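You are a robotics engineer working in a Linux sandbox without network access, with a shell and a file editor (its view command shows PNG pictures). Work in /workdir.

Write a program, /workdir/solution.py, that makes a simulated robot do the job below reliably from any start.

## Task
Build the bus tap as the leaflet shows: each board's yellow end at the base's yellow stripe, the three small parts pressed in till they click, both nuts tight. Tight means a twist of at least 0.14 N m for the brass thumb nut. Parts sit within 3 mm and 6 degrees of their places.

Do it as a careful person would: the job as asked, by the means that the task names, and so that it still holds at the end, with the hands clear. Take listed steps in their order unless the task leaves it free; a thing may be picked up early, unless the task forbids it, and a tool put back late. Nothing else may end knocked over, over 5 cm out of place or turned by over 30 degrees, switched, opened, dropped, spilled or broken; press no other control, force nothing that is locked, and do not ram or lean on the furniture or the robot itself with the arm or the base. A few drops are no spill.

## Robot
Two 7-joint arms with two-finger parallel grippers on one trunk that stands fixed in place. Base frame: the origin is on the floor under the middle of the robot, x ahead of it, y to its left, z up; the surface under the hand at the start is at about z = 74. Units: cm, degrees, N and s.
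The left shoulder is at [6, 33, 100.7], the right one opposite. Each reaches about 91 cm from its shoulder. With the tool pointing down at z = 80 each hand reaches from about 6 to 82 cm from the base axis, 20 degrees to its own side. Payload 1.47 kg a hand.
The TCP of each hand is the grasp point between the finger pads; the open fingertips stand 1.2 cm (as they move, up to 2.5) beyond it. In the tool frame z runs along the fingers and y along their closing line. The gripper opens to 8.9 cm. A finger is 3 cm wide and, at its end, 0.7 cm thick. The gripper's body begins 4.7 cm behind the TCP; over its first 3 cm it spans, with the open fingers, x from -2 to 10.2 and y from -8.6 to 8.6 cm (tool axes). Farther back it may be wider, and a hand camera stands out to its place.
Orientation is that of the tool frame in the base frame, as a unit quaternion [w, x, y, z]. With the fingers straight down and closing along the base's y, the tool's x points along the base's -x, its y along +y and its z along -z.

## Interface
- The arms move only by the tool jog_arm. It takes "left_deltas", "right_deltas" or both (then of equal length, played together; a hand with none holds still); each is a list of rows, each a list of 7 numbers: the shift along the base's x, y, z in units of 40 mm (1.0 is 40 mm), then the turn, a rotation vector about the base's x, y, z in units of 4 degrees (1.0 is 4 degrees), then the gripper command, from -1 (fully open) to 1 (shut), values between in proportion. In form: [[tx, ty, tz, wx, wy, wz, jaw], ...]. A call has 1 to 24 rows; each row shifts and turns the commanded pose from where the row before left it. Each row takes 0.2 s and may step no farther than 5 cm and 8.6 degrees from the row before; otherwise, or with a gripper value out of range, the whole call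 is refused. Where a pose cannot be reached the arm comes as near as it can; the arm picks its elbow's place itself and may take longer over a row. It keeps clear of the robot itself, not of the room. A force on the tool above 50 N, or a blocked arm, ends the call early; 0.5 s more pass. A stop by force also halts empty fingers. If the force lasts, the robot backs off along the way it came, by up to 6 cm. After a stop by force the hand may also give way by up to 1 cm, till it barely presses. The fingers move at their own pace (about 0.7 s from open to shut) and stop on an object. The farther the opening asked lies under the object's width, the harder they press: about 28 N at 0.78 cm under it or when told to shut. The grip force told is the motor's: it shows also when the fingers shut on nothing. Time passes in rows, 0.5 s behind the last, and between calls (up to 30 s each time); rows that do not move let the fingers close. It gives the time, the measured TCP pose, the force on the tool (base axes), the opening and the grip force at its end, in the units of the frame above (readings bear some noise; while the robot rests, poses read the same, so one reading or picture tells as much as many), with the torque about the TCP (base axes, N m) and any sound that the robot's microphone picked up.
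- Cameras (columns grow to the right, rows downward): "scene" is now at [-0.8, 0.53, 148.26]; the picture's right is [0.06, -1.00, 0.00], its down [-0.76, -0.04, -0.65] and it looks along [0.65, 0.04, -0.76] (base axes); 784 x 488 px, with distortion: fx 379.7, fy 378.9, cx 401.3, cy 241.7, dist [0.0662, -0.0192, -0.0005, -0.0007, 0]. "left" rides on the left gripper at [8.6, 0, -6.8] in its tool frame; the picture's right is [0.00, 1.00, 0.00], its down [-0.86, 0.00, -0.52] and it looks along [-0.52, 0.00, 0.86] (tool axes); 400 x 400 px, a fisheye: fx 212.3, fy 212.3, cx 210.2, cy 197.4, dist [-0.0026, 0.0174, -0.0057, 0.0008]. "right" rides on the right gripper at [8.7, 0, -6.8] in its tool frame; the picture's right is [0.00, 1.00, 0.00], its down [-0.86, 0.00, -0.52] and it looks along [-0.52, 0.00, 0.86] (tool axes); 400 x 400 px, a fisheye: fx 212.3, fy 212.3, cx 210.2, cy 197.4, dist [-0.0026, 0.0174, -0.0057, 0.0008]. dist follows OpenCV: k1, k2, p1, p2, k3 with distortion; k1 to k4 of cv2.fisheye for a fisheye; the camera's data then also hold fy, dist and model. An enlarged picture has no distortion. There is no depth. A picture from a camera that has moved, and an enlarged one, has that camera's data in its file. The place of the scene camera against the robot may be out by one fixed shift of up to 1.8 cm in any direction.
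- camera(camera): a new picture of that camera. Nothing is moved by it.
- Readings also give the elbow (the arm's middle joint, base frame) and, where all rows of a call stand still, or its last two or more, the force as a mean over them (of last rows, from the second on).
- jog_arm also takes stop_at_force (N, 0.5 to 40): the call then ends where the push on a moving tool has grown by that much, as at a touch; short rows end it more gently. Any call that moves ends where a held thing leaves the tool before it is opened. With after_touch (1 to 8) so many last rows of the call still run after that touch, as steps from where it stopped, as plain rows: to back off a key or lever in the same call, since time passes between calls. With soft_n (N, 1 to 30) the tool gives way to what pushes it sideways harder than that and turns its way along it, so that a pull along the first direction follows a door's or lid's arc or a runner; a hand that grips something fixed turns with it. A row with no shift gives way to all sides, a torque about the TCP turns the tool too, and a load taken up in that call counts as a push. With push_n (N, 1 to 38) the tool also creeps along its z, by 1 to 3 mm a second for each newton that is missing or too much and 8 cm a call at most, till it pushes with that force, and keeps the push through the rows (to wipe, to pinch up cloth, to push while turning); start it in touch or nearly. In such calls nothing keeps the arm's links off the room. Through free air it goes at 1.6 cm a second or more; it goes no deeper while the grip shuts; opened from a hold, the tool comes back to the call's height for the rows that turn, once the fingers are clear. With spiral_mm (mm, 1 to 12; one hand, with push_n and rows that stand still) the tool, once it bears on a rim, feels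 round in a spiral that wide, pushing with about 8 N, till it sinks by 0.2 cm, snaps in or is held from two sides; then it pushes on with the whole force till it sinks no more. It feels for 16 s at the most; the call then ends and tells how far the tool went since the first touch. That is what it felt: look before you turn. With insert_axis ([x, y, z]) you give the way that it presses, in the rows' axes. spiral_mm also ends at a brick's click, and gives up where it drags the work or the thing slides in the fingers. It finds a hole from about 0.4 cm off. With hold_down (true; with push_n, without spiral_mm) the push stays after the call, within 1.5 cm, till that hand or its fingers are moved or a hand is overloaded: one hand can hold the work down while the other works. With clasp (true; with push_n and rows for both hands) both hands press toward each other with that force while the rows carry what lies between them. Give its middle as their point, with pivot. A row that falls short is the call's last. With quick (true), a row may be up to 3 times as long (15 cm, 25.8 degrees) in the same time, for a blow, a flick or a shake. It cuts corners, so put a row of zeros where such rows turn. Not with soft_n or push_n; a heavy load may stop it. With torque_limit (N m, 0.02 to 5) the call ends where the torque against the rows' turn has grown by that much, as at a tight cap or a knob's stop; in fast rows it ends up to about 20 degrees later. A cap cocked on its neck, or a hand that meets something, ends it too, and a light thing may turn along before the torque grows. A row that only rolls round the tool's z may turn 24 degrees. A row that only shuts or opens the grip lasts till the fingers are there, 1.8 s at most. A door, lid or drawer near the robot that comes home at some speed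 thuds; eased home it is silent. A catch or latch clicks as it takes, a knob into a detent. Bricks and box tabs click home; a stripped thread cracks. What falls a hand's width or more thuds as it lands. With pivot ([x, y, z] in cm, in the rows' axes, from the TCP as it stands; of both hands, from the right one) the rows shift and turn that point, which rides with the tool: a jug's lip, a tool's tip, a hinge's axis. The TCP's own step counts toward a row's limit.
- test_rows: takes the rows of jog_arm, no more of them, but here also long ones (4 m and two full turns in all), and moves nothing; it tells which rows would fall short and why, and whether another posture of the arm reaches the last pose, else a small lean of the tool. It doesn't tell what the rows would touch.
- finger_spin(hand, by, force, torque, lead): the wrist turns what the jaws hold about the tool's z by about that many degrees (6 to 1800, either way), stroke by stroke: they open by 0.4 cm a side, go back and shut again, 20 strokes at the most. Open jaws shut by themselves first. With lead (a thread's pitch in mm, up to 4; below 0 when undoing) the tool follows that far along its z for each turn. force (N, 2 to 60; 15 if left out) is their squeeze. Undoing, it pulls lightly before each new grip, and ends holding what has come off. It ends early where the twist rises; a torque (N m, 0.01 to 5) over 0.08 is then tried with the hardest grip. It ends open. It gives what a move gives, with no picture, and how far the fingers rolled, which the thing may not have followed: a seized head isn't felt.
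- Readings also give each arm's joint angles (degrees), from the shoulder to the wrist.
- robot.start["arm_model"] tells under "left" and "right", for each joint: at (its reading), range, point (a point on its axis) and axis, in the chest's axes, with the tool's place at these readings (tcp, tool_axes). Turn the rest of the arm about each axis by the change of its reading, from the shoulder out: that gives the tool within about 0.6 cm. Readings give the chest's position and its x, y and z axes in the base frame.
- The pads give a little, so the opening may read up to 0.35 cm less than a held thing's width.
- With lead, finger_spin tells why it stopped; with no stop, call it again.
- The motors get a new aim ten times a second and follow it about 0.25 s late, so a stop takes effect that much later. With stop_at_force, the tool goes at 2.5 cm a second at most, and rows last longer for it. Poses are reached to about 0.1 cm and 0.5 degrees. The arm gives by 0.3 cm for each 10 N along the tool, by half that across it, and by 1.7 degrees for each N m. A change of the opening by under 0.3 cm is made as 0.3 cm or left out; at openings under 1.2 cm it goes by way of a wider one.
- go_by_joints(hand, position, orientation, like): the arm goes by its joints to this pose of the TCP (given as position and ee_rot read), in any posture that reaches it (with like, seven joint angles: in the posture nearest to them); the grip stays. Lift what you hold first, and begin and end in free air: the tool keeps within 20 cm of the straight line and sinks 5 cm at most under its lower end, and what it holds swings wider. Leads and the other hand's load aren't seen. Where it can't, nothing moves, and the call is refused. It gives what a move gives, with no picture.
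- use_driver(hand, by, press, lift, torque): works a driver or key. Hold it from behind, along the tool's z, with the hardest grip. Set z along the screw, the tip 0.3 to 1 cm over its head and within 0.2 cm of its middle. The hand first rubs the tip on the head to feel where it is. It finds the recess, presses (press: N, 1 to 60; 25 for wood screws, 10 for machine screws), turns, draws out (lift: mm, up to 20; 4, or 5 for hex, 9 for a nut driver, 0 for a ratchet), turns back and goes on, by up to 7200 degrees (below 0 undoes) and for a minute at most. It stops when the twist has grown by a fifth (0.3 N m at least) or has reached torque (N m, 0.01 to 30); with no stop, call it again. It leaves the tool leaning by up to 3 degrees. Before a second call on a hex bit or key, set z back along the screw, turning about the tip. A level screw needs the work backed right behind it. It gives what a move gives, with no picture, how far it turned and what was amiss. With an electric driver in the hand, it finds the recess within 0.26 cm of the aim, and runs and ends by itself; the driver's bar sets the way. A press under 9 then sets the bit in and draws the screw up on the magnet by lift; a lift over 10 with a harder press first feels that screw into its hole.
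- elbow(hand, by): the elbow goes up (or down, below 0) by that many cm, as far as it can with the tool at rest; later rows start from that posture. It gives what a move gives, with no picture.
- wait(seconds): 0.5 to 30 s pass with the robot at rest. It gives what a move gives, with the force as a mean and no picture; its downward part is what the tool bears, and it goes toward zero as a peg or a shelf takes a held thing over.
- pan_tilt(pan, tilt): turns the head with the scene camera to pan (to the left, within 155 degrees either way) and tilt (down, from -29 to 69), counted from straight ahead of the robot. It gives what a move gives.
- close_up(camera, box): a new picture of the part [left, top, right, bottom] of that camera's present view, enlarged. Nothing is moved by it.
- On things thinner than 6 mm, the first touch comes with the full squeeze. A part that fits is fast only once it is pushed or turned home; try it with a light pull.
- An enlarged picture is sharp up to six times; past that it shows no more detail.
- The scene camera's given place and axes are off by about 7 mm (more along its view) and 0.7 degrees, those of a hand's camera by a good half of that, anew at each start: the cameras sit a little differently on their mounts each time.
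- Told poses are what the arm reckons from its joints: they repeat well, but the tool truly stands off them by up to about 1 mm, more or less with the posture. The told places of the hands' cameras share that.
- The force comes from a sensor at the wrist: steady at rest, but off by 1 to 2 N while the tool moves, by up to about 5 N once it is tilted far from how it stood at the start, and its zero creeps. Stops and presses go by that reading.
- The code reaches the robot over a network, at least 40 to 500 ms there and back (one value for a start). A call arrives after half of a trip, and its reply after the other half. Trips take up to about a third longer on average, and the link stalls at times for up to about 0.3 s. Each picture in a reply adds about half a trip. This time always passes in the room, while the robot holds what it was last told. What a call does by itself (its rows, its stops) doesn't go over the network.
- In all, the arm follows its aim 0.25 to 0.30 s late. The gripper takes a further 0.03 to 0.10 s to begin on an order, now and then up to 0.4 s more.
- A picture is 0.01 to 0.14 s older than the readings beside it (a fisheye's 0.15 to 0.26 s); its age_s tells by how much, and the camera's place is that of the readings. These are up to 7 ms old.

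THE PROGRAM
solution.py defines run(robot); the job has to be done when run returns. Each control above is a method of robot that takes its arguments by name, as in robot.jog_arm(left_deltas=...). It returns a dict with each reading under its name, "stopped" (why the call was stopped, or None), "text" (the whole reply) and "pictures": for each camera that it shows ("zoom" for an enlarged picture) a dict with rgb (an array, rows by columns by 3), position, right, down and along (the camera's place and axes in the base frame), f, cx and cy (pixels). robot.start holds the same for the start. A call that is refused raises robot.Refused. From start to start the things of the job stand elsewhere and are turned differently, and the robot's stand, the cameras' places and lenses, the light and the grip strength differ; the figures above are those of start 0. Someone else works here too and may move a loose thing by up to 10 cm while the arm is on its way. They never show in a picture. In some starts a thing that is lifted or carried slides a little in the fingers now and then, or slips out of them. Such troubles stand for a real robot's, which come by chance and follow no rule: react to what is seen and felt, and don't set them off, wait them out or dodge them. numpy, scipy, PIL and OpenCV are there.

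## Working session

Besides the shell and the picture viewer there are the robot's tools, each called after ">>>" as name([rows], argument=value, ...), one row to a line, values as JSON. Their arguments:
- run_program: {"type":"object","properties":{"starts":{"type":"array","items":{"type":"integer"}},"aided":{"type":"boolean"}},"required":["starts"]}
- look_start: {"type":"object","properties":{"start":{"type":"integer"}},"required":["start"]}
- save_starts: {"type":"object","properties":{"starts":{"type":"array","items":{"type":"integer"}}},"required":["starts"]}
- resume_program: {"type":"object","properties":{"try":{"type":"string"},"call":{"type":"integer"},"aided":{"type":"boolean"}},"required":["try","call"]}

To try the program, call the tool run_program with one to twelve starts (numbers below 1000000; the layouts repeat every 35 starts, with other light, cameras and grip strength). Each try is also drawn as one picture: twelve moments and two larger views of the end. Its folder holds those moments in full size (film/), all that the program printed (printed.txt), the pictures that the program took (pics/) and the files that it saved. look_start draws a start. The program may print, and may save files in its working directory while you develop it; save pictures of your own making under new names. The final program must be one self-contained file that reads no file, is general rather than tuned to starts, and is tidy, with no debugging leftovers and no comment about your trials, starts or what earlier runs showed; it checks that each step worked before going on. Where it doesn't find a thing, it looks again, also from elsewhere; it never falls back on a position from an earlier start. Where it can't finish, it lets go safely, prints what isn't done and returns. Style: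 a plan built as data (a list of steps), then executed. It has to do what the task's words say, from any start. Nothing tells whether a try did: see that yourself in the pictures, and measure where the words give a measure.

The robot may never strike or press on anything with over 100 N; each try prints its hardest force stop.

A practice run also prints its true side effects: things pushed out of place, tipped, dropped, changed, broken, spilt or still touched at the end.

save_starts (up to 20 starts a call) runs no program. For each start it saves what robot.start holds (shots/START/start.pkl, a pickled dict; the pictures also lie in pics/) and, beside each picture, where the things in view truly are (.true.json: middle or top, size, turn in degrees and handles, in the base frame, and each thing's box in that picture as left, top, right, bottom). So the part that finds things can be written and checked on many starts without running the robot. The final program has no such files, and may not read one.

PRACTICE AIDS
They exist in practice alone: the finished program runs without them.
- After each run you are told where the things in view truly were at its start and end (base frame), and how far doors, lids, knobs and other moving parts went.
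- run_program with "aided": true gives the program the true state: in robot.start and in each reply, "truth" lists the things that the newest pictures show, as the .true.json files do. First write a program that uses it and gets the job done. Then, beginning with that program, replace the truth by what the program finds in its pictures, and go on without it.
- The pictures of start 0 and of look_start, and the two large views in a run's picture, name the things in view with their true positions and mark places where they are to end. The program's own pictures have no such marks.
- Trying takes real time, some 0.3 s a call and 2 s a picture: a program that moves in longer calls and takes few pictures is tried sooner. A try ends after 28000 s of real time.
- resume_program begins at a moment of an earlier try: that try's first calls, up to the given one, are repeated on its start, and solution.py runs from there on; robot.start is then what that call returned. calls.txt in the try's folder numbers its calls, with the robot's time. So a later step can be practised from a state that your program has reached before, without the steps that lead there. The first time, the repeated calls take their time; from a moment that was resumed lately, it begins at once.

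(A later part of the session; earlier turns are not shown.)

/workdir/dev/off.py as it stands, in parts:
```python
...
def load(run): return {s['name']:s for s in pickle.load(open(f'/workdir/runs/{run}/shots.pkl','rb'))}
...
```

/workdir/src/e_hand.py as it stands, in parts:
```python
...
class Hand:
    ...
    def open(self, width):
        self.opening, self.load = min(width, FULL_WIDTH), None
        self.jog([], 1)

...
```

```bash
cd /workdir; for s in 0 2 4 17; do echo "#### $s"; grep "=====\|lined up\|off seek\|off press\|track.*far" runs/030_start$s/log.txt | sed 's/^\[[^]]*\]//' | awk '/=====/{printf "\n%s %s %s |", $2,$3,$4; next} /lined up/{sub(/.*off /,""); sub(/\] .*/,"]"); printf " L%s", $0; next} /off seek/{sub(/.*seek /,""); sub(/\] .*/,"]"); printf " SEEK%s", $0; next} /off press/{sub(/.*press /,""); sub(/\] .*/,"]"); printf " P%s", $0; next} /track/{sub(/.*far /,""); sub(/ \[[^[]*\]( board.*| *TRUE.*)/,""); sub(/ TRUE.*/,""); printf " T%s", $0}' | tr -s ' ' | cut -c1-330; done
```

```text
#### 0

stack black board | T[ 0.02 -0.09] 0.06 L[-0.02 0.04 0. ] P[-0.02 0. 3.99] P[-0. 0.02 1.27] P[-0.06 0.03 0.02] T[-0. 0.02] 0.09
plug_in blue module |
plug_in blue module | T[-0.04 0.04] 0.08
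plug_in blue module | T[-0.02 0.03] -0.01 T[ 0.09 -0.11] -0.16 L[ 0.01 -0.1 0.01] P[-0.12 -0.08 0.54] SEEK[0.78 0.53 0.37] P[ 0.66 0.59 -0.01] T[1.15 0.51] 0.04
plug_in red module | T[-0.18 -0.01] 0.02 L[-0.02 0.02 0.04] P[-0.11 -0. 0.54] SEEK[ 0.22 -0.14 0.28] P[ 0.19 -0.14 -0.11] T[ 0.52 -0.18] -1.38
stack spacer [-4.3 | T[-0.18 0.02] -0.16 L[ 0.05 -0.05 -0.06] P[ 0.03 -0.04 3.45] P[ 0.01 -0.05 0.22] P[ 0.02 -0.1 -0. ] T[ 0.13 -0.04] -0.04
stack spacer [4.3 | T[-0.06 0.04] 0.07 L[ 0.04 0.02 -0.03] P[0.06 0.01 3.57] P[0.08 0.04 0.52] P[ 0.09 -0.02 -0.13] T[0. 0.02] 0.0
stack green board | T[ 0.14 -0.03] 0.08 L[-0.04 0.01 0.09] P[-0.03 0. 1.68] P[-0.1 0.03 0.12] P[-0.09 -0.01 -0.06] T[ 0.01 -0.05] 0.21
plug_in purple plug |
plug_in purple plug | T[-0.03 0.11] 0.17
plug_in purple plug | T[-0. -0.02] -0.07 T[ 0.03 -0.03] -0.17 L[ 0.05 -0.05 0.03] P[-0.15 -0. 0.58] SEEK[-0.23 0.03 0. ] T[-0. -0.01] 0.06
stack spacer [-4.3 | T[-0.22 0.03] -0.11 L[ 0.04 -0.05 -0.02] P[0.04 0.02 0.91] P[-0.01 -0.04 -0.02] T[ 0.17 -0. ] -0.05
stack spacer [4.3 |
stack spacer [4.3 | T[0.05 0.12] 0.24 T[-0.11 -0.05] -0.24 L[-0.03 0.01 0. ] P[0.01 0.05 0.84] P[-0.07 -0.04 -0.02] T[ 0.05 -0.04] -0.01
stack brown board | T[-0.08 0. ] 0.02 L[-0.03 0.07 -0.03] P[-0.1 -0.01 1.2 ] P[-0.1 -0.02 1.2 ] SEEK[ 0.42 0.04 -0.13] T[0.19 0.03] -0.54
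stack nut [4.3 |
stack nut [4.3 | T[0.15 0.06] 0.22 T[ 0.04 -0.02] -0.56 L[ 0.03 -0.02 0.03] P[0.02 0.01 0.46] T[ 0.17 -0.03] -0.39
stack nut [-4.3 | T[-0.13 -0.06] -0.07 L[-0. 0.09 0.01] P[-0.03 0.01 0.59] P[-0.03 0.01 0.59] T[-0.03 -0.12] 0.49
tighten nut [4.3 | T[0.1 0.05] -0.1 T[ 0.44 -0.03] -1.73
tighten nut [-4.3 | T[ 0.01 -0.09] 0.01 T[ 0.09 -0.39] -2.77
#### 2

stack black board | T[0.04 0.09] -0.14 L[ 0.06 -0.02 -0.03] P[ 0.03 -0. 3.73] P[0.08 0.03 0.77] P[0.09 0.07 0.08] P[0.09 0.07 0.08] T[ 0.02 -0.08] 0.36
plug_in blue module | T[ 0.06 -0.07] -2.04 L[ 0. -0.03 0.01] P[-0.04 0.02 0.41] P[-0.15 0.03 -0.25] T[ 0.12 -0.18] -1.0
plug_in red module | T[-0.02 0.2 ] 0.04 L[-0.02 0.03 0.06] P[-0.03 0.04 0.31] P[ 0.1 -0.01 -0.34] T[ 0.08 -0.1 ] -0.58
stack spacer [-4.3 | T[-0.08 -0.01] 1.76 L[0.02 0.02 0.01] P[-0.04 0.03 3.47] P[-0.03 0.03 0.37] P[0. 0.12 0.04] T[-0.01 -0.02] 0.34
stack spacer [4.3 | T[0.19 0.22] -2.13 L[-0.01 0.02 0.05] P[ 0.07 -0.09 5.2 ] P[ 0.05 -0.11 2.07] P[ 0.01 -0.07 -0.16] T[-0.08 -0.01] 0.14
stack green board | T[-0.01 -0.14] 1.64 L[ 0.04 0.03 -0. ] P[-0.03 0. 1.16] P[-0.02 0.1 0.03] T[ 0.01 -0.11] 0.18
plug_in purple plug |
plug_in purple plug | T[ 0.01 -0.02] -0.38
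plug_in purple plug | T[-0.03 0.01] -0.0 T[0.08 0.14] -1.55 L[ 0.01 -0.02 -0.01] P[-0.12 0.01 0.47] SEEK[-0.21 0.02 -0.06] T[-0.09 0. ] 0.05
stack spacer [-4.3 | T[ 0.02 -0.08] 1.85 L[ 0.02 0.03 -0.02] P[0.03 0.04 0.92] P[-0. 0.09 0.05] P[0. 0.08 0.05] T[-0.01 -0.09] 0.39
stack spacer [4.3 | T[0.02 0.15] -0.29 L[-0.07 0.06 0.02] P[ 0.15 -0.04 2.89] P[0.14 0.01 0.51] P[0.17 0.04 0.17] P[0.17 0.04 0.17] T[ 0.05 -0.1 ] 0.14
stack brown board | T[-0.08 0.07] -0.14 L[ 0.05 -0.02 0.03] P[ 0.02 0.12 -0.1 ] T[ 0.06 -0.1 ] 0.07
stack nut [4.3 | T[-0.03 -0.04] -0.06 L[-0.07 -0.04 0.04] P[ 0.12 -0.11 0.5 ] T[ 0.06 -0.01] -0.6
stack nut [-4.3 | T[-0.06 -0.12] -0.04 L[-0. -0.02 0. ] P[ 0.09 -0.07 0.54] P[ 0.09 -0.07 0.53] T[-0.12 0.01] 0.07
stack nut [-4.3 | T[-0.05 -0.08] -0.14 T[ 0.07 -0.02] 0.04 T[-0.05 -0.08] 1.42
tighten nut [4.3 | T[-0.01 0.02] -0.0
tighten nut [4.3 | T[ 0.08 -0.13] -1.76 T[0.01 0.1 ] -0.19
tighten nut [-4.3 | T[ 0.09 -0.16] -0.15 T[-0.11 -0.05] 0.84
#### 4

stack black board | T[-0.02 0.04] -0.09 L[-0.03 0.01 -0.01] P[-0.05 0.02 3.72] P[-0.03 0.01 0.68] P[ 0.02 0.06 -0.02] T[ 0.01 -0.06] 0.04
plug_in blue module | T[-0.01 0.03] -0.01 L[-0.05 -0.02 0. ] P[-0.02 -0.01 0.55] SEEK[-0.02 -0.02 -0.04] T[-0.01 -0.06] -0.05
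plug_in red module |
plug_in red module | T[0.02 0.01] -0.07
plug_in red module | T[-0. -0.03] 0.01 T[-0.13 -0.01] 0.75 L[ 0.06 -0.02 -0.03] P[-0.03 0. 0.36] P[ 0.04 -0.04 -0.23] T[-0.04 -0.02] -0.05
stack spacer [-4.3 | T[0.13 0.13] -0.69 L[-0.02 -0.02 0.04] P[-0.04 -0.05 3.45] P[-0.05 0. 0.33] P[-0.03 0.09 -0.08] T[-0.03 -0.04] 0.12
stack spacer [4.3 | T[ 0.08 -0. ] -0.13 L[-0.02 -0. -0.06] P[-0.04 0.04 3.51] P[-0.02 -0.02 0.45] P[-0.02 0.06 0.06] P[-0.02 0.06 0.06] T[0.03 0.01] 0.21
stack green board | T[-0.04 0.01] -0.08 L[ 0.03 0.02 -0.03] P[0.04 0.07 1.08] P[0.04 0.08 0.03] T[-0.04 -0.04] -0.04
plug_in purple plug | T[-0.11 -0.07] 0.73 L[-0.07 -0.01 0.04] P[-0.15 0.05 0.48] SEEK[-0.12 0.06 -0.09] T[0.03 0.03] -0.07
stack spacer [-4.3 | T[0.09 0.08] -0.67 L[-0.04 0.03 -0.09] P[ 0.07 -0.06 1.7 ] P[0.13 0. 0.05] P[ 0.12 -0.01 0.04] T[-0.06 -0.05] 0.08
stack spacer [4.3 | T[ 0.12 -0.02] -0.12 L[ 0.06 0.01 -0.01] P[0.05 0.03 0.88] P[ 0.03 0.06 -0.08] T[0.01 0.07] 0.18
stack brown board | T[-0.03 -0. ] -0.13 L[0.03 0.05 0.07] P[0.01 0.03 0.01] T[-0.03 -0.06] 0.01
stack nut [4.3 | T[0.06 0. ] -0.1 L[ 0.04 -0.07 0.02] P[ 0.02 -0.03 0.39] T[-0.02 -0.08] -0.69
stack nut [-4.3 | T[-0.02 0.04] 0.11 L[-0. 0.06 -0. ] P[-0.04 -0.1 0.52] P[-0.04 -0.1 0.52] T[-0.07 -0.15] 0.27
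tighten nut [4.3 | T[0.07 0. ] -0.16 T[0.01 0.14] 0.15
tighten nut [-4.3 | T[-0.04 0.02] 0.14 T[-0.14 -0.22] -0.64
#### 17

stack black board | T[-0.04 -0.01] 0.15 L[ 0.06 -0.07 0. ] P[ 0.05 -0.07 3.72] P[ 0.08 -0.03 0.64] P[ 0. -0.07 -0.09] T[-0.01 0.01] -0.05
plug_in blue module | T[-0.02 -0.03] -0.15 L[ 0.03 0.04 -0.03] P[-0.02 -0.01 0.52] SEEK[0.64 0.74 0.37] P[ 0.5 0.71 -0.04] T[0.93 0.72] -0.49
plug_in red module | T[-0.13 -0.02] -0.16 L[ 0.01 0.03 -0.01] P[-0.08 0.02 0.56] SEEK[ 0.66 -0.55 0.37] P[ 0.52 -0.58 0.01] T[ 0.96 -0.38] -0.86
stack spacer [-4.3 | T[-0.22 0.03] -0.09 L[0. 0.02 0.05] P[ 0.09 -0.01 3.75] P[ 0.05 -0.05 0.82] P[ 0.02 -0.04 -0.08] T[ 0.15 -0. ] -0.0
stack spacer [4.3 | T[-0.06 -0. ] -0.1 L[ 0.01 -0.04 -0.01] P[ 0.02 -0.03 3.93] P[-0. 0.02 1.01] P[-0.03 -0.04 -0.05] T[ 0. -0.02] 0.01
stack green board | T[-0.15 0.12] 0.09 L[ 0.08 -0.04 0.03] P[0.07 0.01 1.4 ] P[ 0.05 -0.06 -0.23] T[-0.01 0.05] -0.06
plug_in purple plug | T[-0.04 -0.04] 0.05 L[-0.05 0.05 -0.02] P[-0.12 0.08 0.53] SEEK[-0.09 -0.03 -0.06] T[0.08 0.04] -0.01
stack spacer [-4.3 | T[ 0.04 -0.07] 0.01 L[-0.06 0.06 -0. ] P[-0.01 0.05 1.13] P[-0.03 -0. -0.06] T[-0.01 -0.04] 0.07
stack spacer [4.3 | T[0.14 0.03] -0.12 L[-0.02 0.01 0.08] P[-0. 0.04 1.08] P[-0.06 -0.03 -0.12] T[-0.01 -0.04] 0.05
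stack brown board | T[-0.19 0.14] 0.07 L[-0.03 0.02 -0.03] P[-0.03 0.06 -0.09] T[0.01 0.03] -0.1
stack nut [4.3 | T[ 0.18 -0.12] -0.04 L[-0.06 0.04 0. ] P[-0.09 -0.01 0.6 ] P[-0.09 0. 0.6 ] T[0.06 0.05] 0.15
stack nut [-4.3 | T[-0.06 0.07] 0.03 L[-0.02 -0.01 0.04] P[0. 0.01 0.41] T[-0.03 0.01] -0.84
tighten nut [4.3 | T[ 0.03 -0.05] -0.08 T[0.09 0.1 ] -0.34
tighten nut [-4.3 | T[-0.13 0.02] 0.18
tighten nut [-4.3 | T[-0.07 -0.14] -0.1 T[ 0.02 -0.04] -0.04
```

```bash
cd /workdir; for d in runs/02[0-9]_* ; do [ -f $d/log.txt ] || continue; grep "=====\|lined up\|off seek\|off press\|push_n\|!! carry" $d/log.txt | sed 's/^\[[^]]*\]//' | awk -v d=$d '/=====/{on=($2 ~ /plug/); if(on) printf "\n%s %s |", substr(d,6), $3; next} !on{next} /lined up/{sub(/.*off /,""); sub(/\] .*/,"]"); printf " L%s", $0; next} /off seek/{sub(/.*seek /,""); sub(/\] .*/,"]"); printf "%s", $0; next} /off press/{sub(/.*press /,""); sub(/\] .*/,"]"); printf "%s", $0; next} /push_n/{match($0,/push_n.: [0-9]+/); f=substr($0,RSTART+9,RLENGTH-9); if(f==1) next; printf " %s%s%s", ($0 ~ /spiral/ ? "SEEK":"P"), f, ($0 ~ /snap|click/ ? "*":""); next} /!!/{printf " !!%s", substr($0,14,40)}' | tr -s ' ' | cut -c1-260 | grep "L\["; done
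```

```text
028_start1 blue | L[-0.03 0.06 0.07] SEEK24*[-0.13 0.07 -0.03]
028_start1 red | L[-0.02 0.02 -0.03] SEEK24*[ 0.05 -0.08 -0.11]
028_start1 purple | L[ 0.03 0.04 -0.06] SEEK24*[-0.13 0.02 -0.11]
028_start3 blue | L[-0. -0.01 -0.01] SEEK24[-1.04 0.67 0.28] L[-0.01 0.04 -0.01] SEEK24[-0.31 0.37 0.16] !! the blue module is not seated
028_start3 blue | L[-0.04 -0.07 -0.07] SEEK24*[ 0.19 -0.17 -0.24]
028_start3 red | L[-0.03 -0.03 0.01] SEEK24*[-0.57 0.12 -0.19]
028_start8 blue | L[-0.02 -0.06 -0.06] SEEK24*[-0.53 -0.81 -0.1 ]
028_start8 red | L[-0.05 0.02 0. ] SEEK24[-0.36 -0.33 0.31] L[-0.01 -0.06 -0.05] SEEK24*[-0.33 0. -0.04]
028_start9 blue | L[ 0.02 0.01 -0.05] SEEK24*[-0.08 -0.11 -0. ]
028_start9 red | L[ 0.01 0.03 -0.05] SEEK24*[ 0.15 -0.29 0.02]
028_start9 purple | L[-0.09 0. 0.04] SEEK24*[-0.18 0.01 -0.14] !! the purple plug is not seated
```

```bash
cd /workdir; for s in 0 2 4 17; do echo "#### $s"; grep "===== tighten\|finger_spin\|!! carry\|seating\|stop_at_force" runs/030_start$s/log.txt | awk '/===== tighten/{on=1} on' | cut -c1-250 | sed "s/'force'/f/; s/'torque'/t/"; done; cat runs/030_start2/printed.txt | tail -20; ls runs/030_start2
```

```text
#### 0
[1020 t1953 r3759] ===== tighten nut [4.3  2.   6.58] 1
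[1031 t2034 r4109]      finger_spin left {'by': 1080, f: 15, t: 0.07} [46.49, 8.84, 83.64] F [-0.4, 0.3, 0.3] T [-0.09, -0.05, -0.03] w 3.13   ['fingers rolled: 1080.0']
[1032 t2067 r4254]      finger_spin left {'by': 1080, f: 15, t: 0.07} [46.35, 8.93, 83.58] F [-0.3, 0.0, 0.2] T [-0.05, -0.04, -0.03] w 3.13 the twist at the wrist rose to the torque asked for  ['fingers rolled: 338.0']
[1034 t2082 r4297]      finger_spin left {'by': 45, f: 60, t: 0.2} [46.34, 8.9, 83.55] F [-0.1, 0.4, 0.6] T [-0.1, -0.01, -0.03] w 3.13 the twist at the wrist rose to the torque asked for  ['fingers rolled: 15.0']
[1039 t2087 r4306]    merit seating 1039 0.59 [0.67 0.41] [4.3  1.99 6.67]/[-0.1  0.8 -0.9]   TRUE d[-0.03  0.   -0.05] yaw70.0 tilt1
[1039 t2087 r4306]   seating 0.09
[1039 t2087 r4306] ===== tighten nut [-4.3  -2.    6.58] 1
[1051 t2169 r4516]      finger_spin left {'by': 1080, f: 15, t: 0.07} [55.84, 10.15, 83.83] F [-0.2, 0.0, 0.2] T [-0.06, -0.03, -0.03] w 3.13   ['fingers rolled: 1070.0']
[1052 t2204 r4619]      finger_spin left {'by': 1080, f: 15, t: 0.07} [55.87, 10.18, 83.72] F [-0.5, 0.2, 0.7] T [-0.09, -0.06, -0.03] w 3.13 the twist at the wrist rose to the torque asked for  ['fingers rolled: 324.0']
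[1054 t2220 r4676]      finger_spin left {'by': 45, f: 60, t: 0.2} [55.85, 10.19, 83.72] F [0.0, 0.3, 0.9] T [-0.1, 0.0, -0.03] w 3.13 the twist at the wrist rose to the torque asked for  ['fingers rolled: 24.0']
[1059 t2224 r4684]    merit seating 1059 0.80 [0.86 0.67] [-4.27 -2.    6.59]/[ 0.1  1.  -0.7]   TRUE d[-0.11  0.    0.  ] yaw-24.0 tilt1
[1059 t2224 r4684]   seating 0.01
#### 2
[684 t1169 r2735] ===== tighten nut [4.3  2.   6.58] 1
[697 t1249 r3030]      finger_spin left {'by': 1080, f: 15, t: 0.07} [59.05, 4.37, 83.92] F [-0.8, -0.1, 0.4] T [0.0, -0.12, 0.01] w 3.17   ['fingers rolled: 1080.0']
[698 t1284 r3178]      finger_spin left {'by': 1080, f: 15, t: 0.07} [58.93, 4.34, 83.86] F [-0.7, -0.4, 0.0] T [0.04, -0.09, -0.01] w 3.17 the twist at the wrist rose to the torque asked for  ['fingers rolled: 359.0']
[700 t1293 r3218]      finger_spin left {'by': 45, f: 60, t: 0.2} [58.95, 4.37, 83.79] F [-0.7, 0.1, 0.0] T [-0.03, -0.09, 0.0] w 3.12   ['fingers rolled: 45.0']
[701 t1295 r3221] !! carry_out the nut is not tight
[701 t1295 r3221] ===== tighten nut [4.3  2.   6.58] 2
[714 t1325 r3287]      finger_spin left {'by': 1080, f: 15, t: 0.07} [58.92, 4.35, 84.18] F [-0.7, 0.0, -0.2] T [-0.01, -0.09, 0.0] w 3.17 the twist at the wrist rose to the torque asked for  ['fingers rolled: 0.0']
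[716 t1340 r3338]      finger_spin left {'by': 45, f: 60, t: 0.2} [58.91, 4.29, 83.77] F [-1.0, 0.0, 0.0] T [-0.02, -0.14, 0.0] w 3.12 the twist at the wrist rose to the torque asked for  ['fingers rolled: 9.0']
[721 t1344 r3346]    merit seating 721 0.68 [0.75 0.52] [4.31 1.94 6.77]/[-0.3  0.1  0.6]   TRUE d[ 0.08 -0.03 -0.19] yaw100.0 tilt0
[721 t1344 r3346]   seating 0.19
[721 t1344 r3346] ===== tighten nut [-4.3  -2.    6.58] 1
[734 t1415 r3547]      finger_spin left {'by': 1080, f: 15, t: 0.07} [56.82, 13.59, 84.06] F [-0.3, -0.1, 0.6] T [-0.01, -0.03, 0.0] w 3.12 the twist at the wrist rose to the torque asked for  ['fingers rolled: 696.0']
[736 t1431 r3598]      finger_spin left {'by': 45, f: 60, t: 0.2} [56.82, 13.54, 83.81] F [-0.7, 0.0, 0.8] T [-0.03, -0.1, 0.0] w 3.12 the twist at the wrist rose to the torque asked for  ['fingers rolled: 24.0']
[741 t1434 r3606]    merit seating 741 0.75 [0.77 0.71] [-4.28 -2.    6.64]/[ 0.3  0.1 -1. ]   TRUE d[ 0.06 -0.05 -0.04] yaw40.0 tilt0
[741 t1434 r3606]   seating 0.06
#### 4
[651 t1276 r2811] ===== tighten nut [4.3  2.   6.58] 1
[664 t1360 r3165]      finger_spin left {'by': 1080, f: 15, t: 0.07} [60.87, 6.33, 83.99] F [-0.4, -1.1, -0.2] T [0.15, -0.06, -0.02] w 3.13   ['fingers rolled: 1080.0']
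[665 t1395 r3319]      finger_spin left {'by': 1080, f: 15, t: 0.07} [60.86, 6.34, 83.95] F [-0.3, -1.1, -0.2] T [0.16, -0.04, -0.02] w 3.13 the twist at the wrist rose to the torque asked for  ['fingers rolled: 317.0']
[667 t1411 r3376]      finger_spin left {'by': 45, f: 60, t: 0.2} [60.88, 6.36, 83.85] F [-0.4, -1.2, -0.3] T [0.18, -0.05, -0.02] w 3.13 the twist at the wrist rose to the torque asked for  ['fingers rolled: 24.0']
[672 t1416 r3386]    merit seating 672 0.51 [0.7  0.08] [4.3  2.01 6.72]/[-0.1  0.5 -1.2]   TRUE d[-0.06  0.02 -0.16] yaw-83.0 tilt0
[672 t1416 r3386]   seating 0.14
[672 t1416 r3386] ===== tighten nut [-4.3  -2.    6.58] 1
[684 t1503 r3650]      finger_spin left {'by': 1080, f: 15, t: 0.07} [57.55, 15.28, 84.14] F [-0.7, -1.0, -0.4] T [0.15, -0.1, -0.01] w 3.13   ['fingers rolled: 1080.0']
[685 t1537 r3763]      finger_spin left {'by': 1080, f: 15, t: 0.07} [57.51, 15.32, 84.15] F [-0.3, -1.0, -0.2] T [0.15, -0.04, -0.02] w 3.13 the twist at the wrist rose to the torque asked for  ['fingers rolled: 313.0']
[687 t1554 r3828]      finger_spin left {'by': 45, f: 60, t: 0.2} [57.48, 15.32, 83.78] F [-0.5, -1.2, -0.2] T [0.18, -0.07, -0.02] w 3.13 the twist at the wrist rose to the torque asked for  ['fingers rolled: 33.0']
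[692 t1559 r3839]    merit seating 692 0.62 [0.85 0.07] [-4.29 -1.98  6.62]/[-0.2  1.1 -1.1]   TRUE d[-0.03 -0.07 -0.1 ] yaw-112.0 tilt0
[692 t1559 r3839]   seating 0.04
#### 17
[718 t1276 r2863] ===== tighten nut [4.3  2.   6.58] 1
[731 t1358 r3229]      finger_spin right {'by': 1080, f: 15, t: 0.07} [47.17, -8.98, 83.84] F [0.2, 0.5, -0.9] T [-0.09, -0.01, 0.02] w 3.16   ['fingers rolled: 1010.0']
[732 t1401 r3429]      finger_spin right {'by': 1080, f: 15, t: 0.07} [47.13, -9.03, 83.76] F [0.6, 0.3, -0.6] T [-0.05, 0.05, 0.02] w 3.13 the twist at the wrist rose to the torque asked for  ['fingers rolled: 413.0']
[734 t1416 r3480]      finger_spin right {'by': 45, f: 60, t: 0.2} [47.2, -9.04, 83.56] F [0.5, 0.3, -0.6] T [-0.04, 0.04, 0.03] w 3.13 the twist at the wrist rose to the torque asked for  ['fingers rolled: 1.0']
[739 t1420 r3488]    merit seating 739 0.79 [0.84 0.67] [4.26 2.03 6.61]/[ 0.2 -0.5  0.6]   TRUE d[ 0.09 -0.07 -0.03] yaw75.0 tilt1
[739 t1420 r3488]   seating 0.03
[739 t1420 r3488] ===== tighten nut [-4.3  -2.    6.58] 1
[751 t1498 r3712]      finger_spin right {'by': 1080, f: 15, t: 0.07} [56.56, -6.93, 84.01] F [0.5, 0.1, -0.8] T [-0.02, 0.05, 0.03] w 3.16   ['fingers rolled: 1050.0']
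[752 t1539 r3841]      finger_spin right {'by': 1080, f: 15, t: 0.07} [56.53, -6.91, 83.98] F [0.9, 0.0, -0.6] T [0.0, 0.1, 0.03] w 3.16 the twist at the wrist rose to the torque asked for  ['fingers rolled: 363.0']
[754 t1549 r3878]      finger_spin right {'by': 45, f: 60, t: 0.2} [56.5, -6.89, 83.78] F [0.9, 0.1, -0.5] T [-0.03, 0.1, 0.03] w 3.13   ['fingers rolled: 45.0']
[755 t1551 r3880] !! carry_out the nut is not tight
[755 t1551 r3880] ===== tighten nut [-4.3  -2.    6.58] 2
[767 t1581 r3931]      finger_spin right {'by': 1080, f: 15, t: 0.07} [56.52, -6.93, 84.08] F [1.1, -0.3, -0.4] T [0.03, 0.13, 0.04] w 3.13 the twist at the wrist rose to the torque asked for  ['fingers rolled: 1.0']
[769 t1596 r3974]      finger_spin right {'by': 45, f: 60, t: 0.2} [56.55, -6.93, 83.74] F [0.8, -0.4, -0.8] T [0.05, 0.08, 0.04] w 3.13 the twist at the wrist rose to the torque asked for  ['fingers rolled: 1.0']
[774 t1600 r3983]    merit seating 774 0.70 [0.73 0.65] [-4.29 -1.98  6.66]/[-0.2 -1.  -0.4]   TRUE d[ 0.06 -0.03 -0.14] yaw-132.0 tilt1
[774 t1600 r3983]   seating 0.08
Trouble: the purple plug is no longer where it was.
Trouble: the purple plug slipped out of the fingers.
Trouble: the nut is not seated.
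Trouble: the nut is not tight.
The bus tap is built.
calls 744 clock 1440.8 real 3613
calls.txt
film
film.png
log.txt
pics
printed.txt
rec.pkl
solution.py
```

```bash
cd /workdir; grep -n "finger_spin" runs/030_start17/calls.txt | cut -c1-400 | tail -12; head -c 600 runs/030_start17/calls.txt; ls /workdir /workdir/dev; python3 - <<'E'
import pickle
r=pickle.load(open('/workdir/runs/030_start17/rec.pkl','rb'))
for t in r[-1]['truth']:
    if 'nut' in t['name'] or 'base' in t['name']: print(t)
E
```

```text
650:650 1123.9 s finger_spin
713:713 1272.2 s finger_spin
731:731 1358.3 s finger_spin
732:732 1401.0 s finger_spin
734:734 1415.7 s finger_spin
751:751 1497.8 s finger_spin
752:752 1539.2 s finger_spin
754:754 1548.9 s finger_spin
767:767 1581.2 s finger_spin
769:769 1595.8 s finger_spin
1 1.1 s pan_tilt
2 1.2 s camera
3 4.0 s jog_arm
4 6.8 s jog_arm
5 8.8 s go_by_joints
6 8.9 s close_up
7 10.9 s test_rows
8 14.8 s jog_arm
9 14.9 s close_up
10 15.2 s test_rows
11 20.0 s jog_arm
12 20.3 s close_up
13 20.6 s test_rows
14 25.6 s jog_arm
15 25.7 s close_up
16 26.0 s test_rows
17 30.0 s jog_arm
18 30.1 s close_up
19 30.4 s test_rows
20 35.9 s jog_arm
21 39.0 s jog_arm
22 40.2 s go_by_joints
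23 40.3 s test_rows
24 44.8 s jog_arm
25 44.9 s close_up
26 45.1 s test_rows
27 50.0 s jog_arm
28 50.1 s close_up
29 50.4 s test_rows
30 55.4 s jog_arm
31 55.5 s close_up
32 55.8 s test_rows
33 /workdir:
dev
pics
runs
shots
solution.py
src
start0

/workdir/dev:
bench.py
geo.py
grid.py
lib0.py
lib1.py
make.sh
off.py
rebench.py
rec.py
sub.py
survey_tail.py
t1.py
t2.py
tr_tail.py
trace.py
{'name': 'bus tap base', 'centre': [52.0, -7.9, 78.1], 'size': [15.0, 9.0, 8.0], 'yaw': 167.0, 'tilt': 1, 'foot_top_z': [74.0, 82.3]}
{'name': 'brass thumb nut', 'centre': [56.6, -6.9, 81.7], 'size': [2.1, 2.1, 1.4], 'yaw': -132.0, 'tilt': 1, 'foot_top_z': [81.0, 82.5]}
{'name': 'brass thumb nut', 'centre': [47.3, -8.9, 81.6], 'size': [2.1, 2.1, 1.4], 'yaw': 75.0, 'tilt': 1, 'foot_top_z': [80.9, 82.3]}
```

```bash
cd /workdir; cat dev/rec.py; cat src/d_vision.py
```

```text
exec(open('/workdir/dev/off.py').read())
from PIL import Image
KINDS={k.name:k for k in (BASE,BLACK,GREEN,BROWN,BLUE,RED,PURPLE,BAR,NUT)}
KEY={'base':'tap base','black board':'black int','green board':'green dri','brown board':'brown','blue module':'blue trans','red module':'red iso','purple plug':'purple','spacer':'spacer bar','nut':'thumb nut'}
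def recs(run): return pickle.load(open(f'/workdir/runs/{run}/rec.pkl','rb'))
def zoom(run,call):
    calls=[int(l.split()[0]) for l in open(f'/workdir/runs/{run}/calls.txt') if 'close_up' in l]
    files=sorted(glob.glob(f'/workdir/runs/{run}/pics/*zoom.png'),key=lambda f:int(f.split('/')[-1].split('_')[0]))
    return files[calls.index(call)]
def rview(run,d):
    rgb=np.array(Image.open(zoom(run,d['id'])).convert('RGB'))
    if d['white'] is not None: rgb=whitened(rgb,d['white'])
    sc=None
    if d['planes'] is not None: sc=Shape(); sc.planes=d['planes']
    v=View(rgb,d['focal'],d['centre'],d['told'],d['correction'],sc); v.id=d['id']; return v
def truth(r):
    kind=KINDS[r['kind']]; c=apply(r['pose'],(kind.shape.corners.min(0)+kind.shape.corners.max(0))/2)
    ts=sorted((t for t in r['truth'] if KEY[kind.name] in t['name']),key=lambda t:np.linalg.norm(c-t['centre']))
    return (ts[0],np.array(ts[0]['centre'])-c) if ts else (None,None)
def save(ims,cols,path='/tmp/g.png'):
    h=max(i.shape[0] for i in ims); w=max(i.shape[1] for i in ims)
    out=np.zeros((h*-(-len(ims)//cols),w*cols,3),np.uint8)
    for n,i in enumerate(ims): out[n//cols*h:n//cols*h+i.shape[0],n%cols*w:n%cols*w+i.shape[1]]=i
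    Image.fromarray(out).save(path)
import json
class Fake:
    def __init__(s,n): s.start=pickle.load(open(f'/workdir/shots/{n}/start.pkl','rb'))
def hands_of(n): r=Fake(n); return [Hand(r,s) for s in('left','right')]
def scene(run,call,like):
    f=zoom(run,call); j=json.load(open(f[:-3]+'json'))
    return View(whitened(np.array(Image.open(f).convert('RGB')),like['white']),j['f'],(j['cx'],j['cy']),told_pose(j),like['correction'])
# ---------------------------------------------------------------- vision

# hue, how far it may be off, least saturation
HUES = {"red": (1, 14, 0.45), "blue": (221, 12, 0.5), "purple": (272, 26, 0.33),
        "yellow": (44, 10, 0.47), "brass": (43, 12, 0.47), "brown": (29, 11, 0.47),
        "green": (134, 17, 0.3), "teal": (185, 13, 0.45)}
BINS = 8


def ramp(value, low, high):
    return np.clip((value - low) / (high - low), 0, 1)


def orthonormal(matrix):
    left, _, right = np.linalg.svd(matrix)
    return left @ right


def told_pose(picture):
    axes = np.column_stack([picture["right"], picture["down"], picture["along"]])
    return frame(orthonormal(axes), picture["position"])


def whitened(rgb, white):
    """The picture without the colour cast that this white shows."""
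    return np.clip(rgb * (np.mean(white) / np.asarray(white)), 0, 255).astype(np.uint8)


class View:
    """An undistorted picture, with the pose of its camera and what stood in its way."""

    def __init__(self, rgb, focal, centre, told, correction, screen=None, level=None):
        self.rgb, self.focal, self.centre = rgb, focal, np.asarray(centre, float)
        self.told, self.correction, self.screen = told, correction, screen
        self.size = np.array(rgb.shape[1::-1])
        self.smooth = cv2.GaussianBlur(rgb.astype(np.float32), (0, 0), 0.7)
        self.hsv = cv2.cvtColor(self.smooth / 255, cv2.COLOR_RGB2HSV)
        self.level = level or float(np.percentile(self.hsv[::4, ::4, 2], 70))
        self.tints = {}

    @property
    def pose(self):
        return self.told @ self.correction

    @property
    def eye(self):
        return self.pose[:3, 3]

    def project(self, points):
        local = apply(inverse(self.pose), points)
        return self.centre + self.focal * local[..., :2] / np.maximum(local[..., 2:], 0.1)

    def on_level(self, pixels, z):
        """Where the rays through these pixels meet the height z."""
        flat = (np.asarray(pixels, float) - self.centre) / self.focal
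        rays = np.concatenate([flat, np.ones_like(flat[..., :1])], -1) @ self.pose[:3, :3].T
        return self.eye + rays * (z - self.eye[2]) / np.minimum(rays[..., 2:], -0.05)

    def scale(self, point):
        """Pixels per cm at that point."""
        return self.focal / max(apply(inverse(self.pose), point)[2], 1.0)

    def inside(self, pixels, margin=0):
        return ((pixels >= margin) & (pixels <= self.size - 1 - margin)).all(-1)

    def patch(self, point, radius, scale):
        """The part round a point, resampled to that many pixels per cm."""
        factor, half = scale / self.scale(point), int(radius * scale)
        offset = half - factor * self.project(point)
        rgb = cv2.GaussianBlur(self.rgb, (0, 0), 0.4 / factor) if factor < 0.8 else self.rgb
        rgb = cv2.warpAffine(rgb, np.c_[factor * np.eye(2), offset], (2 * half + 1, 2 * half + 1),
                             borderMode=cv2.BORDER_REPLICATE)
        return View(rgb, self.focal * factor, self.centre * factor + offset, self.told,
                    self.correction, self.screen, self.level)

    def past(self, shape):
        """The same view, knowing that this shape is in the way as well."""
        view = copy.copy(self)
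        view.screen = shape if self.screen is None else self.screen + shape
        return view

    def tint(self, colour):
        """For each pixel, from 0 to 1, how well it has that colour."""
        if colour not in self.tints:
            hue, saturation, value = np.moveaxis(self.hsv, -1, 0)
            value = value / self.level
            if colour == "dark":
                match = ramp(value, 0.62, 0.42) * ramp(saturation * value, 0.3, 0.2)
            elif colour == "white":
                match = ramp(saturation, 0.27, 0.18) * ramp(value, 0.7, 0.95)
            elif colour == "grey":
                match = ramp(saturation, 0.27, 0.18) * ramp(value, 0.3, 0.45)
            else:
                middle, width, least = HUES[colour]
                match = (ramp(abs((hue - middle + 180) % 360 - 180), 1.3 * width, 0.7 * width)
                         * ramp(saturation, least - 0.05, least + 0.05) * ramp(value, 0.08, 0.16))
            self.tints[colour] = match.astype(np.float32)
        return self.tints[colour]

    def clutter(self):
        """Which pixels show something else than the plain colours of the table and its mats."""
        light = np.log(self.smooth + 8)
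        cells = np.clip(np.rint((light[..., ::2] - light[..., 1:2]) / 0.05).astype(int) + 30, 0, 60)
        cells = cells[..., 0] * 61 + cells[..., 1]
        shares = np.bincount(cells.ravel(), minlength=61 * 61).reshape(61, 61) / cells.size
        common = ndimage.maximum_filter(ndimage.gaussian_filter(shares, 0.8), 3) > 0.004
        plain = common.ravel()[cells] & (self.hsv[..., 1] > 0.2) & (self.hsv[..., 2] > 0.3 * self.level)
        return ndimage.binary_opening(~plain, np.ones((3, 3)))

    def silhouette(self, shape, pose, margin):
        """Which pixels a shape covers, grown (or shrunk) by the margin in cm."""
        mask = np.zeros(self.rgb.shape[:2], np.uint8)
        corners = apply(pose, shape.corners)
        outline = cv2.convexHull(np.rint(self.project(corners)).astype(np.int32))
        cv2.fillConvexPoly(mask, outline, 1)
        cv2.polylines(mask, [outline], True, int(margin >= 0), max(1, int(2 * abs(margin) * self.scale(corners[0]))))
        return mask > 0

    def sample(self, image, pixels):
        pixels = np.atleast_2d(pixels).astype(np.float32)
        grid = pixels if pixels.ndim == 3 else pixels[None]
        values = cv2.remap(image, grid[..., 0], grid[..., 1], cv2.INTER_LINEAR,
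                           borderMode=cv2.BORDER_REPLICATE)
        return values if pixels.ndim == 3 else values[0]

    def sees(self, points, pixels, margin=3):
        seen = self.inside(pixels, margin)
        if self.screen is not None and seen.any():
            seen[seen] = ~self.screen.hides(points[seen], self.eye, 0.06)
        return seen

    def outline(self, shape, pose):
        """A shape's visible edge points (its own frame), their pixels and the normals there."""
        points, tangents = shape.outline(apply(inverse(pose), self.eye))
        world = apply(pose, points)
        pixels = self.project(world)
        along = self.project(apply(pose, points + 0.01 * tangents)) - pixels
        seen = self.sees(world, pixels) & (np.linalg.norm(along, axis=1) > 0.002 * self.scale(pose[:3, 3]))
        return points[seen], pixels[seen], unit(along[seen, ::-1] * [1, -1])

    def spots(self, shape, pose):
        """The pixels, colours and weights of a shape's visible spots; each colour weighs alike."""
        eye, points = apply(inverse(pose), self.eye), shape.spots[:, :3]
        facing = (unit(eye - points) * shape.spots[:, 3:]).sum(1)
        world = apply(pose, points)
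        pixels = self.project(world)
        seen = (facing > 0.25) & ~shape.hides(points, eye, -0.04) & self.sees(world, pixels, 0)
        colours, weights = shape.colours[seen], facing[seen] ** 2
        for colour in set(colours):
            weights[colours == colour] /= max(weights[colours == colour].sum(), 2.0)
        return pixels[seen], colours, weights / max(weights.sum(), 1e-6)


class Match:
    """A shape's edge points, each paired with the nearest clear edge in a view."""

    def __init__(self, view, shape, pose, reach):
        self.view = view
        self.points, pixels, self.normals = view.outline(shape, pose)
        self.offsets = self.weights = np.zeros(len(pixels))
        if len(pixels):
            self.offsets, strength = self.nearest_edges(pixels, reach)
            self.weights = np.minimum(strength / 20, 1)
        self.found = pixels + self.offsets[:, None] * self.normals

    def nearest_edges(self, pixels, reach):
        steps = np.arange(-int(reach) - 2, int(reach) + 2.1)
        lines = pixels[:, None] + steps[:, None] * self.normals[:, None]
        aside = 1.2 * (self.normals[:, ::-1] * [1, -1])[:, None]
        profile = sum(self.view.sample(self.view.smooth, lines + k * aside) for k in (-1, 0, 1)) / 3
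        slope = np.linalg.norm(profile[:, 2:] - profile[:, :-2], axis=2) / 2
        before, here, after = slope[:, :-2], slope[:, 1:-1], slope[:, 2:]
        peaks = (here >= before) & (here > after) & (here > 3)
        merit = peaks * np.sqrt(here) * np.exp(-2 * (steps[2:-2] / reach) ** 2)
        best = np.arange(len(pixels)), merit.argmax(1)
        a, b, c = before[best], here[best], after[best]
        offsets = steps[2:-2][best[1]] + 0.5 * (a - c) / np.minimum(a - 2 * b + c, -1e-6)
        return np.where(peaks[best], offsets, reach), b * peaks[best]

    def misses(self, pose):
        """The pixel errors at a pose, and their slopes for nudges of the part and the camera."""
        view = self.view
        relative = inverse(view.pose) @ pose
        local = apply(relative, self.points)
        flat = local[:, :2] / local[:, 2:]
        errors = ((self.found - view.centre - view.focal * flat) * self.normals).sum(1)
        pull = view.focal / local[:, 2:] * np.c_[self.normals, -(self.normals * flat).sum(1)]
        own = pull @ relative[:3, :3]
        return errors, np.c_[np.cross(self.points, own), own], -np.c_[np.cross(local, pull), pull]


def leeway(pose, place=(9, 9, 9), angle=(60, 60, 60), axes=np.eye(3)):
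    """A belief in a pose, within so many cm along and degrees about the given axes."""
    change = np.kron(np.eye(2), axes.T @ pose[:3, :3])
    return pose, change.T @ np.diag(np.r_[np.radians(angle), place] ** -2.0) @ change


def fit(shape, pose, views, belief=None, reach=0.3):
    """Refine a pose, which is right to within the reach (cm), by the edges in the views."""
    expected, firmness = belief or leeway(pose, (1, 1, 1), (20, 20, 20))
    scales = [view.scale(pose[:3, 3]) for view in views]
    for share in (1, 0.7, 0.45, 0.3, 0.15, 0):
        reaches = [max(2.5, share * reach * scale) for scale in scales]
        matches = [Match(view, shape, pose, pixels) for view, pixels in zip(views, reaches)]
        for softness in (0.6, 0.4, 0.25):
            normal, push = firmness.copy(), -firmness @ as_step(inverse(expected) @ pose)
            for match, pixels in zip(matches, reaches):
                errors, slopes, _ = match.misses(pose)
                weights = 0.5 * match.weights / (1 + (errors / (softness * pixels)) ** 2)
                normal += slopes.T @ (slopes * weights[:, None])
                push += slopes.T @ (errors * weights)
            pose = pose @ nudge(np.linalg.solve(normal, push))
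    return pose


def support(shape, pose, views, slack=1.2):
    """How well, from 0 to 1, the views bear out a shape's edges and its colours at a pose."""
    edges, colours = [], []
    for view in views:
        match = Match(view, shape, pose, 3 * slack)
        pixels, names, weights = view.spots(shape, pose)
        if len(match.points) < 12 or not len(pixels):
            return 0.0, 0.0
        edges.append(np.mean(ramp(match.weights, 0.1, 0.3) / (1 + (match.offsets / slack) ** 4)))
        colours.append(sum(view.sample(view.tint(name), pixels[names == name]) @ weights[names == name]
                           for name in set(names)))
    return float(np.mean(edges)), float(np.mean(colours))


def best_fit(shape, starts, views, place, angle, reaches=(0.25, 0.6)):
    """Of the fits from these starts, each within that leeway, the one that the views bear out best."""
    poses = [fit(shape, start, views, leeway(start, place, angle), reach) for start in starts for reach in reaches]
    return max(poses, key=lambda pose: support(shape, pose, views)[0])


def edge_maps(view):
    """For each direction, how clear an edge that way lies at or beside each pixel."""
    dx, dy = (cv2.Sobel(view.smooth, cv2.CV_32F, *order) / 8 for order in ((1, 0), (0, 1)))
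    xx, xy, yy = (dx * dx).sum(2), (dx * dy).sum(2), (dy * dy).sum(2)
    clear, angle = ramp(np.sqrt(xx + yy), 3, 18), 0.5 * np.arctan2(2 * xy, xx - yy)
    maps = [(clear * np.cos(angle - np.pi * k / BINS) ** 6).astype(np.float32) for k in range(BINS)]
    return [0.5 * (image + cv2.dilate(image, np.ones((3, 3), np.uint8))) for image in maps]


def slide(view, shape, poses, spread):
    """Slide each pose level, by up to the spread, to where it matches best; returns scores and poses."""
    places, size = np.array(poses)[:, :3, 3], np.linalg.norm(shape.corners, axis=1).max()
    scale, centre = np.clip(24 / size, 5.5, 16), places.mean(0)
    patch = view.patch(centre, 1.25 * (size + np.linalg.norm(places - centre, axis=1).max()) + spread + 1, scale)
    reach, names = int(np.ceil(spread * scale)), sorted(set(shape.colours))
    maps = np.pad(np.stack(edge_maps(patch) + [patch.tint(name) for name in names]),
                  ((0, 0), (reach, reach), (reach, reach)))
    windows = np.lib.stride_tricks.sliding_window_view(maps, (2 * reach + 1,) * 2, (1, 2))
    results = []
    for pose in poses:
        _, pixels, normals = patch.outline(shape, pose)
        dots, colours, weights = patch.spots(shape, pose)
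        if len(pixels) < 12 or not len(dots):
            results.append((0.0, pose))
            continue
        stride = 1 + len(pixels) // 120
        pixels, normals = pixels[::stride], normals[::stride]
        bins = np.rint(np.arctan2(normals[:, 1], normals[:, 0]) * BINS / np.pi).astype(int) % BINS
        layers = np.r_[bins, BINS + np.searchsorted(names, colours)]
        columns, rows = np.rint(np.clip(np.vstack([pixels, dots]), 0, patch.size - 1)).astype(int).T
        weights = np.r_[np.full(len(bins), 0.6 / len(bins)), 0.4 * weights].astype(np.float32)
        score = np.tensordot(weights, windows[layers, rows, columns], 1)
        offset = np.array(np.unravel_index(score.argmax(), score.shape)[::-1]) - reach
        moved = pose.copy()
        moved[:3, 3] = patch.on_level(patch.project(pose[:3, 3]) + offset, pose[2, 3])
        results.append((float(score.max()), moved))
    return results


def search(shape, poses, views, spread):
    """Slide the poses in every view and put them where the views agree; the best come first."""
    results = []
    for pose, slid in zip(poses, zip(*(slide(view, shape, poses, spread) for view in views))):
        scores, places = [score for score, _ in slid], [moved[:3, 3] for _, moved in slid]
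        rays = [unit(place - view.eye) for place, view in zip(places, views)]
        across = [np.eye(3) - np.outer(ray, ray) for ray in rays] + [0.01 * np.outer(Z, Z)]
        place = np.linalg.solve(sum(across), sum(a @ p for a, p in zip(across, [*places, pose[:3, 3]])))
        miss = sum(np.linalg.norm(a @ (p - place)) for a, p in zip(across, places))
        results.append((np.mean(scores) - 0.1 * miss, frame(pose[:3, :3], place)))
    return sorted(results, key=lambda result: -result[0])


def lettering(kind, pose, views):
    """How much better a module's top reads the right way round than the wrong way."""
    rows = np.array([[letter == "#" for letter in row] for row in LETTERING[kind.colour].split()], float)
    rows = np.pad(rows, ((2, 2), (0, 0)))
    down, across = (np.indices(rows.shape) - (np.array(rows.shape)[:, None, None] - 1) / 2) * 0.08
    points = apply(pose, np.dstack([across, -down, np.ones_like(down)]))
    lead = 0.0
    for view in views:
        if unit(view.eye - pose[:3, 3]) @ pose[:3, 2] > 0.3:
            seen = view.sample(view.smooth, view.project(points)).min(2)
            ways = [np.corrcoef(seen.ravel() + 1e-6 * across.ravel(), way.ravel())[0, 1]
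                    for way in (rows, rows[::-1, ::-1])]
            lead += ways[0] - ways[1]
    return lead


def merit(kind, pose, views):
    """How convincing, up to about 1, it is that the kind lies at the pose."""
    scores = []
    for view in views:
        seen = fit(kind.shape, pose, [view], leeway(pose, (0.05,) * 3, (0.2,) * 3), 0.12) if len(views) > 1 else pose
        edges, colours = support(kind.shape, seen, [view])
        reading = lettering(kind, seen, [view]) if kind.colour in LETTERING else 0
        scores.append(0.7 * edges + 0.3 * colours + 0.2 * reading)
    return float(np.mean(scores))


def refit(kind, pose, views, table, reach=0.2):
    """Refine the pose of a loose part; if it lies about level on the table, it is taken to."""
    pose, up = kind.tidied(fit(kind.shape, pose, views, leeway(pose, (1, 1, 0.5), (10, 10, 20)), reach))
    upward = apply(frame(pose[:3, :3]), up)
    if angle_between(upward, Z) < 1 + 12 / kind.size and kind.holds:
        level = turned_in_place(swing(upward, Z), pose)
        if abs(level[2, 3] - table - kind.height(up)) < 0.4:
            level[2, 3] = table + kind.height(up)
        pose = fit(kind.shape, pose, views, leeway(level, (1, 1, 0.1), (0.5, 0.5, 20)), 0.1)
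    return pose


def coverage(shape, poses, view):
    """For each of some rival poses, how much of what stands out from the table it accounts for."""
    masks, clutter = np.array([view.silhouette(shape, pose, 0) for pose in poses]), view.clutter()
    return ((masks & clutter).sum((1, 2)) - 0.5 * (masks & ~clutter).sum((1, 2))) / max(masks.any(0).sum(), 1)


def recognise(kind, views, place, table, spread):
    """The merit and the pose of the kind's best match near a place, however it rests or leans."""
    resting = [shift(*place[:2]) @ pose for pose in kind.resting(table, 10)]
    guesses = []
    for _, pose in search(kind.shape, resting, views, spread):
        if len(guesses) < 4 and all(gap(pose, other)[1] > 25 for other in guesses):
            guesses.append(pose)
    tilts = [turn([*axis, 0], tilt) for tilt in (10, 20, 30) for axis in ring(0, 0, 1, 8)]
    for pose in guesses[:3]:
        leaning = [turned_in_place(tilt, pose) for tilt in tilts]
        guesses.append(search(kind.shape, leaning, views, 0.6 + 0.1 * kind.size)[0][1])
    poses = [refit(kind, pose, views, table, 0.2 + 0.03 * kind.size) for pose in guesses]
    sunk = [table - apply(pose, kind.shape.corners)[:, 2].min() for pose in poses]
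    merits = [merit(kind, pose, views) for pose in poses] - 0.4 * ramp(np.array(sunk), 0.4, 1.4)
    best = np.argmax(merits + 0.4 * np.mean([coverage(kind.shape, poses, view) for view in views], 0))
    return merits[best], poses[best]


def camera_correction(sightings, height=None):
    """From where one thing seems to lie in each view: the camera's mounting error, and the true pose."""
    first = sightings[0][1]

    def errors(values):
        correction, pose = nudge(values[:6]), first @ nudge(values[6:])
        steps = [as_step(inverse(pose) @ view.told @ correction @ inverse(view.pose) @ seen)
                 for view, seen in sightings]
        return np.r_[(steps / np.repeat([0.004, 0.05], 3)).ravel(), values[:6] / np.repeat([0.012, 0.4], 3),
                     0 if height is None else (pose[2, 3] - height) / 0.01]

    values = optimize.least_squares(errors, np.zeros(12), loss="soft_l1", x_scale="jac").x
    return nudge(values[:6]), first @ nudge(values[6:])


def held_pose(kind, view, tool, expected, pivot):
    """The pose of a part between the pads, where it may have slid down or turned; None if it isn't there.

    One view shows well in which direction it lies but not how far off, so that follows from the grip.
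    """
    def fitted(drop, angle):
        start = shift(z=-drop) @ turned_in_place(turn(tool[:3, 1], angle), expected, pivot)
        belief = leeway(start, (0.2, 0.05, 0.2), (0.3, 4 if angle else 0.4, 0.7), tool[:3, :3])
        pose = fit(kind.shape, start, [view], belief, 0.2)
        likely = (0.1 if drop else 0.2) if not angle else (0 if gap(pose, expected)[1] > 4 else -1)
        return support(kind.shape, pose, [view])[0] + likely - 0.2 * gap(pose, start)[0], pose

    score, seen = max(itertools.starmap(fitted, itertools.product((-0.3, 0, 0.3, 0.6), (-16, -8, 0, 8, 16))),
                      key=lambda result: result[0])
    if kind.round:
        seen = turned_in_place(swing(expected[:3, 2], seen[:3, 2]), frame(expected[:3, :3], seen[:3, 3]))
    towards = turned_in_place(frame(seen[:3, :3] @ expected[:3, :3].T), expected, pivot)[:3, 3] - view.eye
    ray = unit(seen[:3, 3] - view.eye)
    slid = 2 * max(0, np.linalg.norm(np.cross(towards, ray)) - 0.1)
    weighted = ray / [0.06 ** 2, 0.06 ** 2, 0.06 ** 2 + slid ** 2]
    return frame(seen[:3, :3], view.eye + ray * (weighted @ towards) / (weighted @ ray)) if score > 0.5 else None
```

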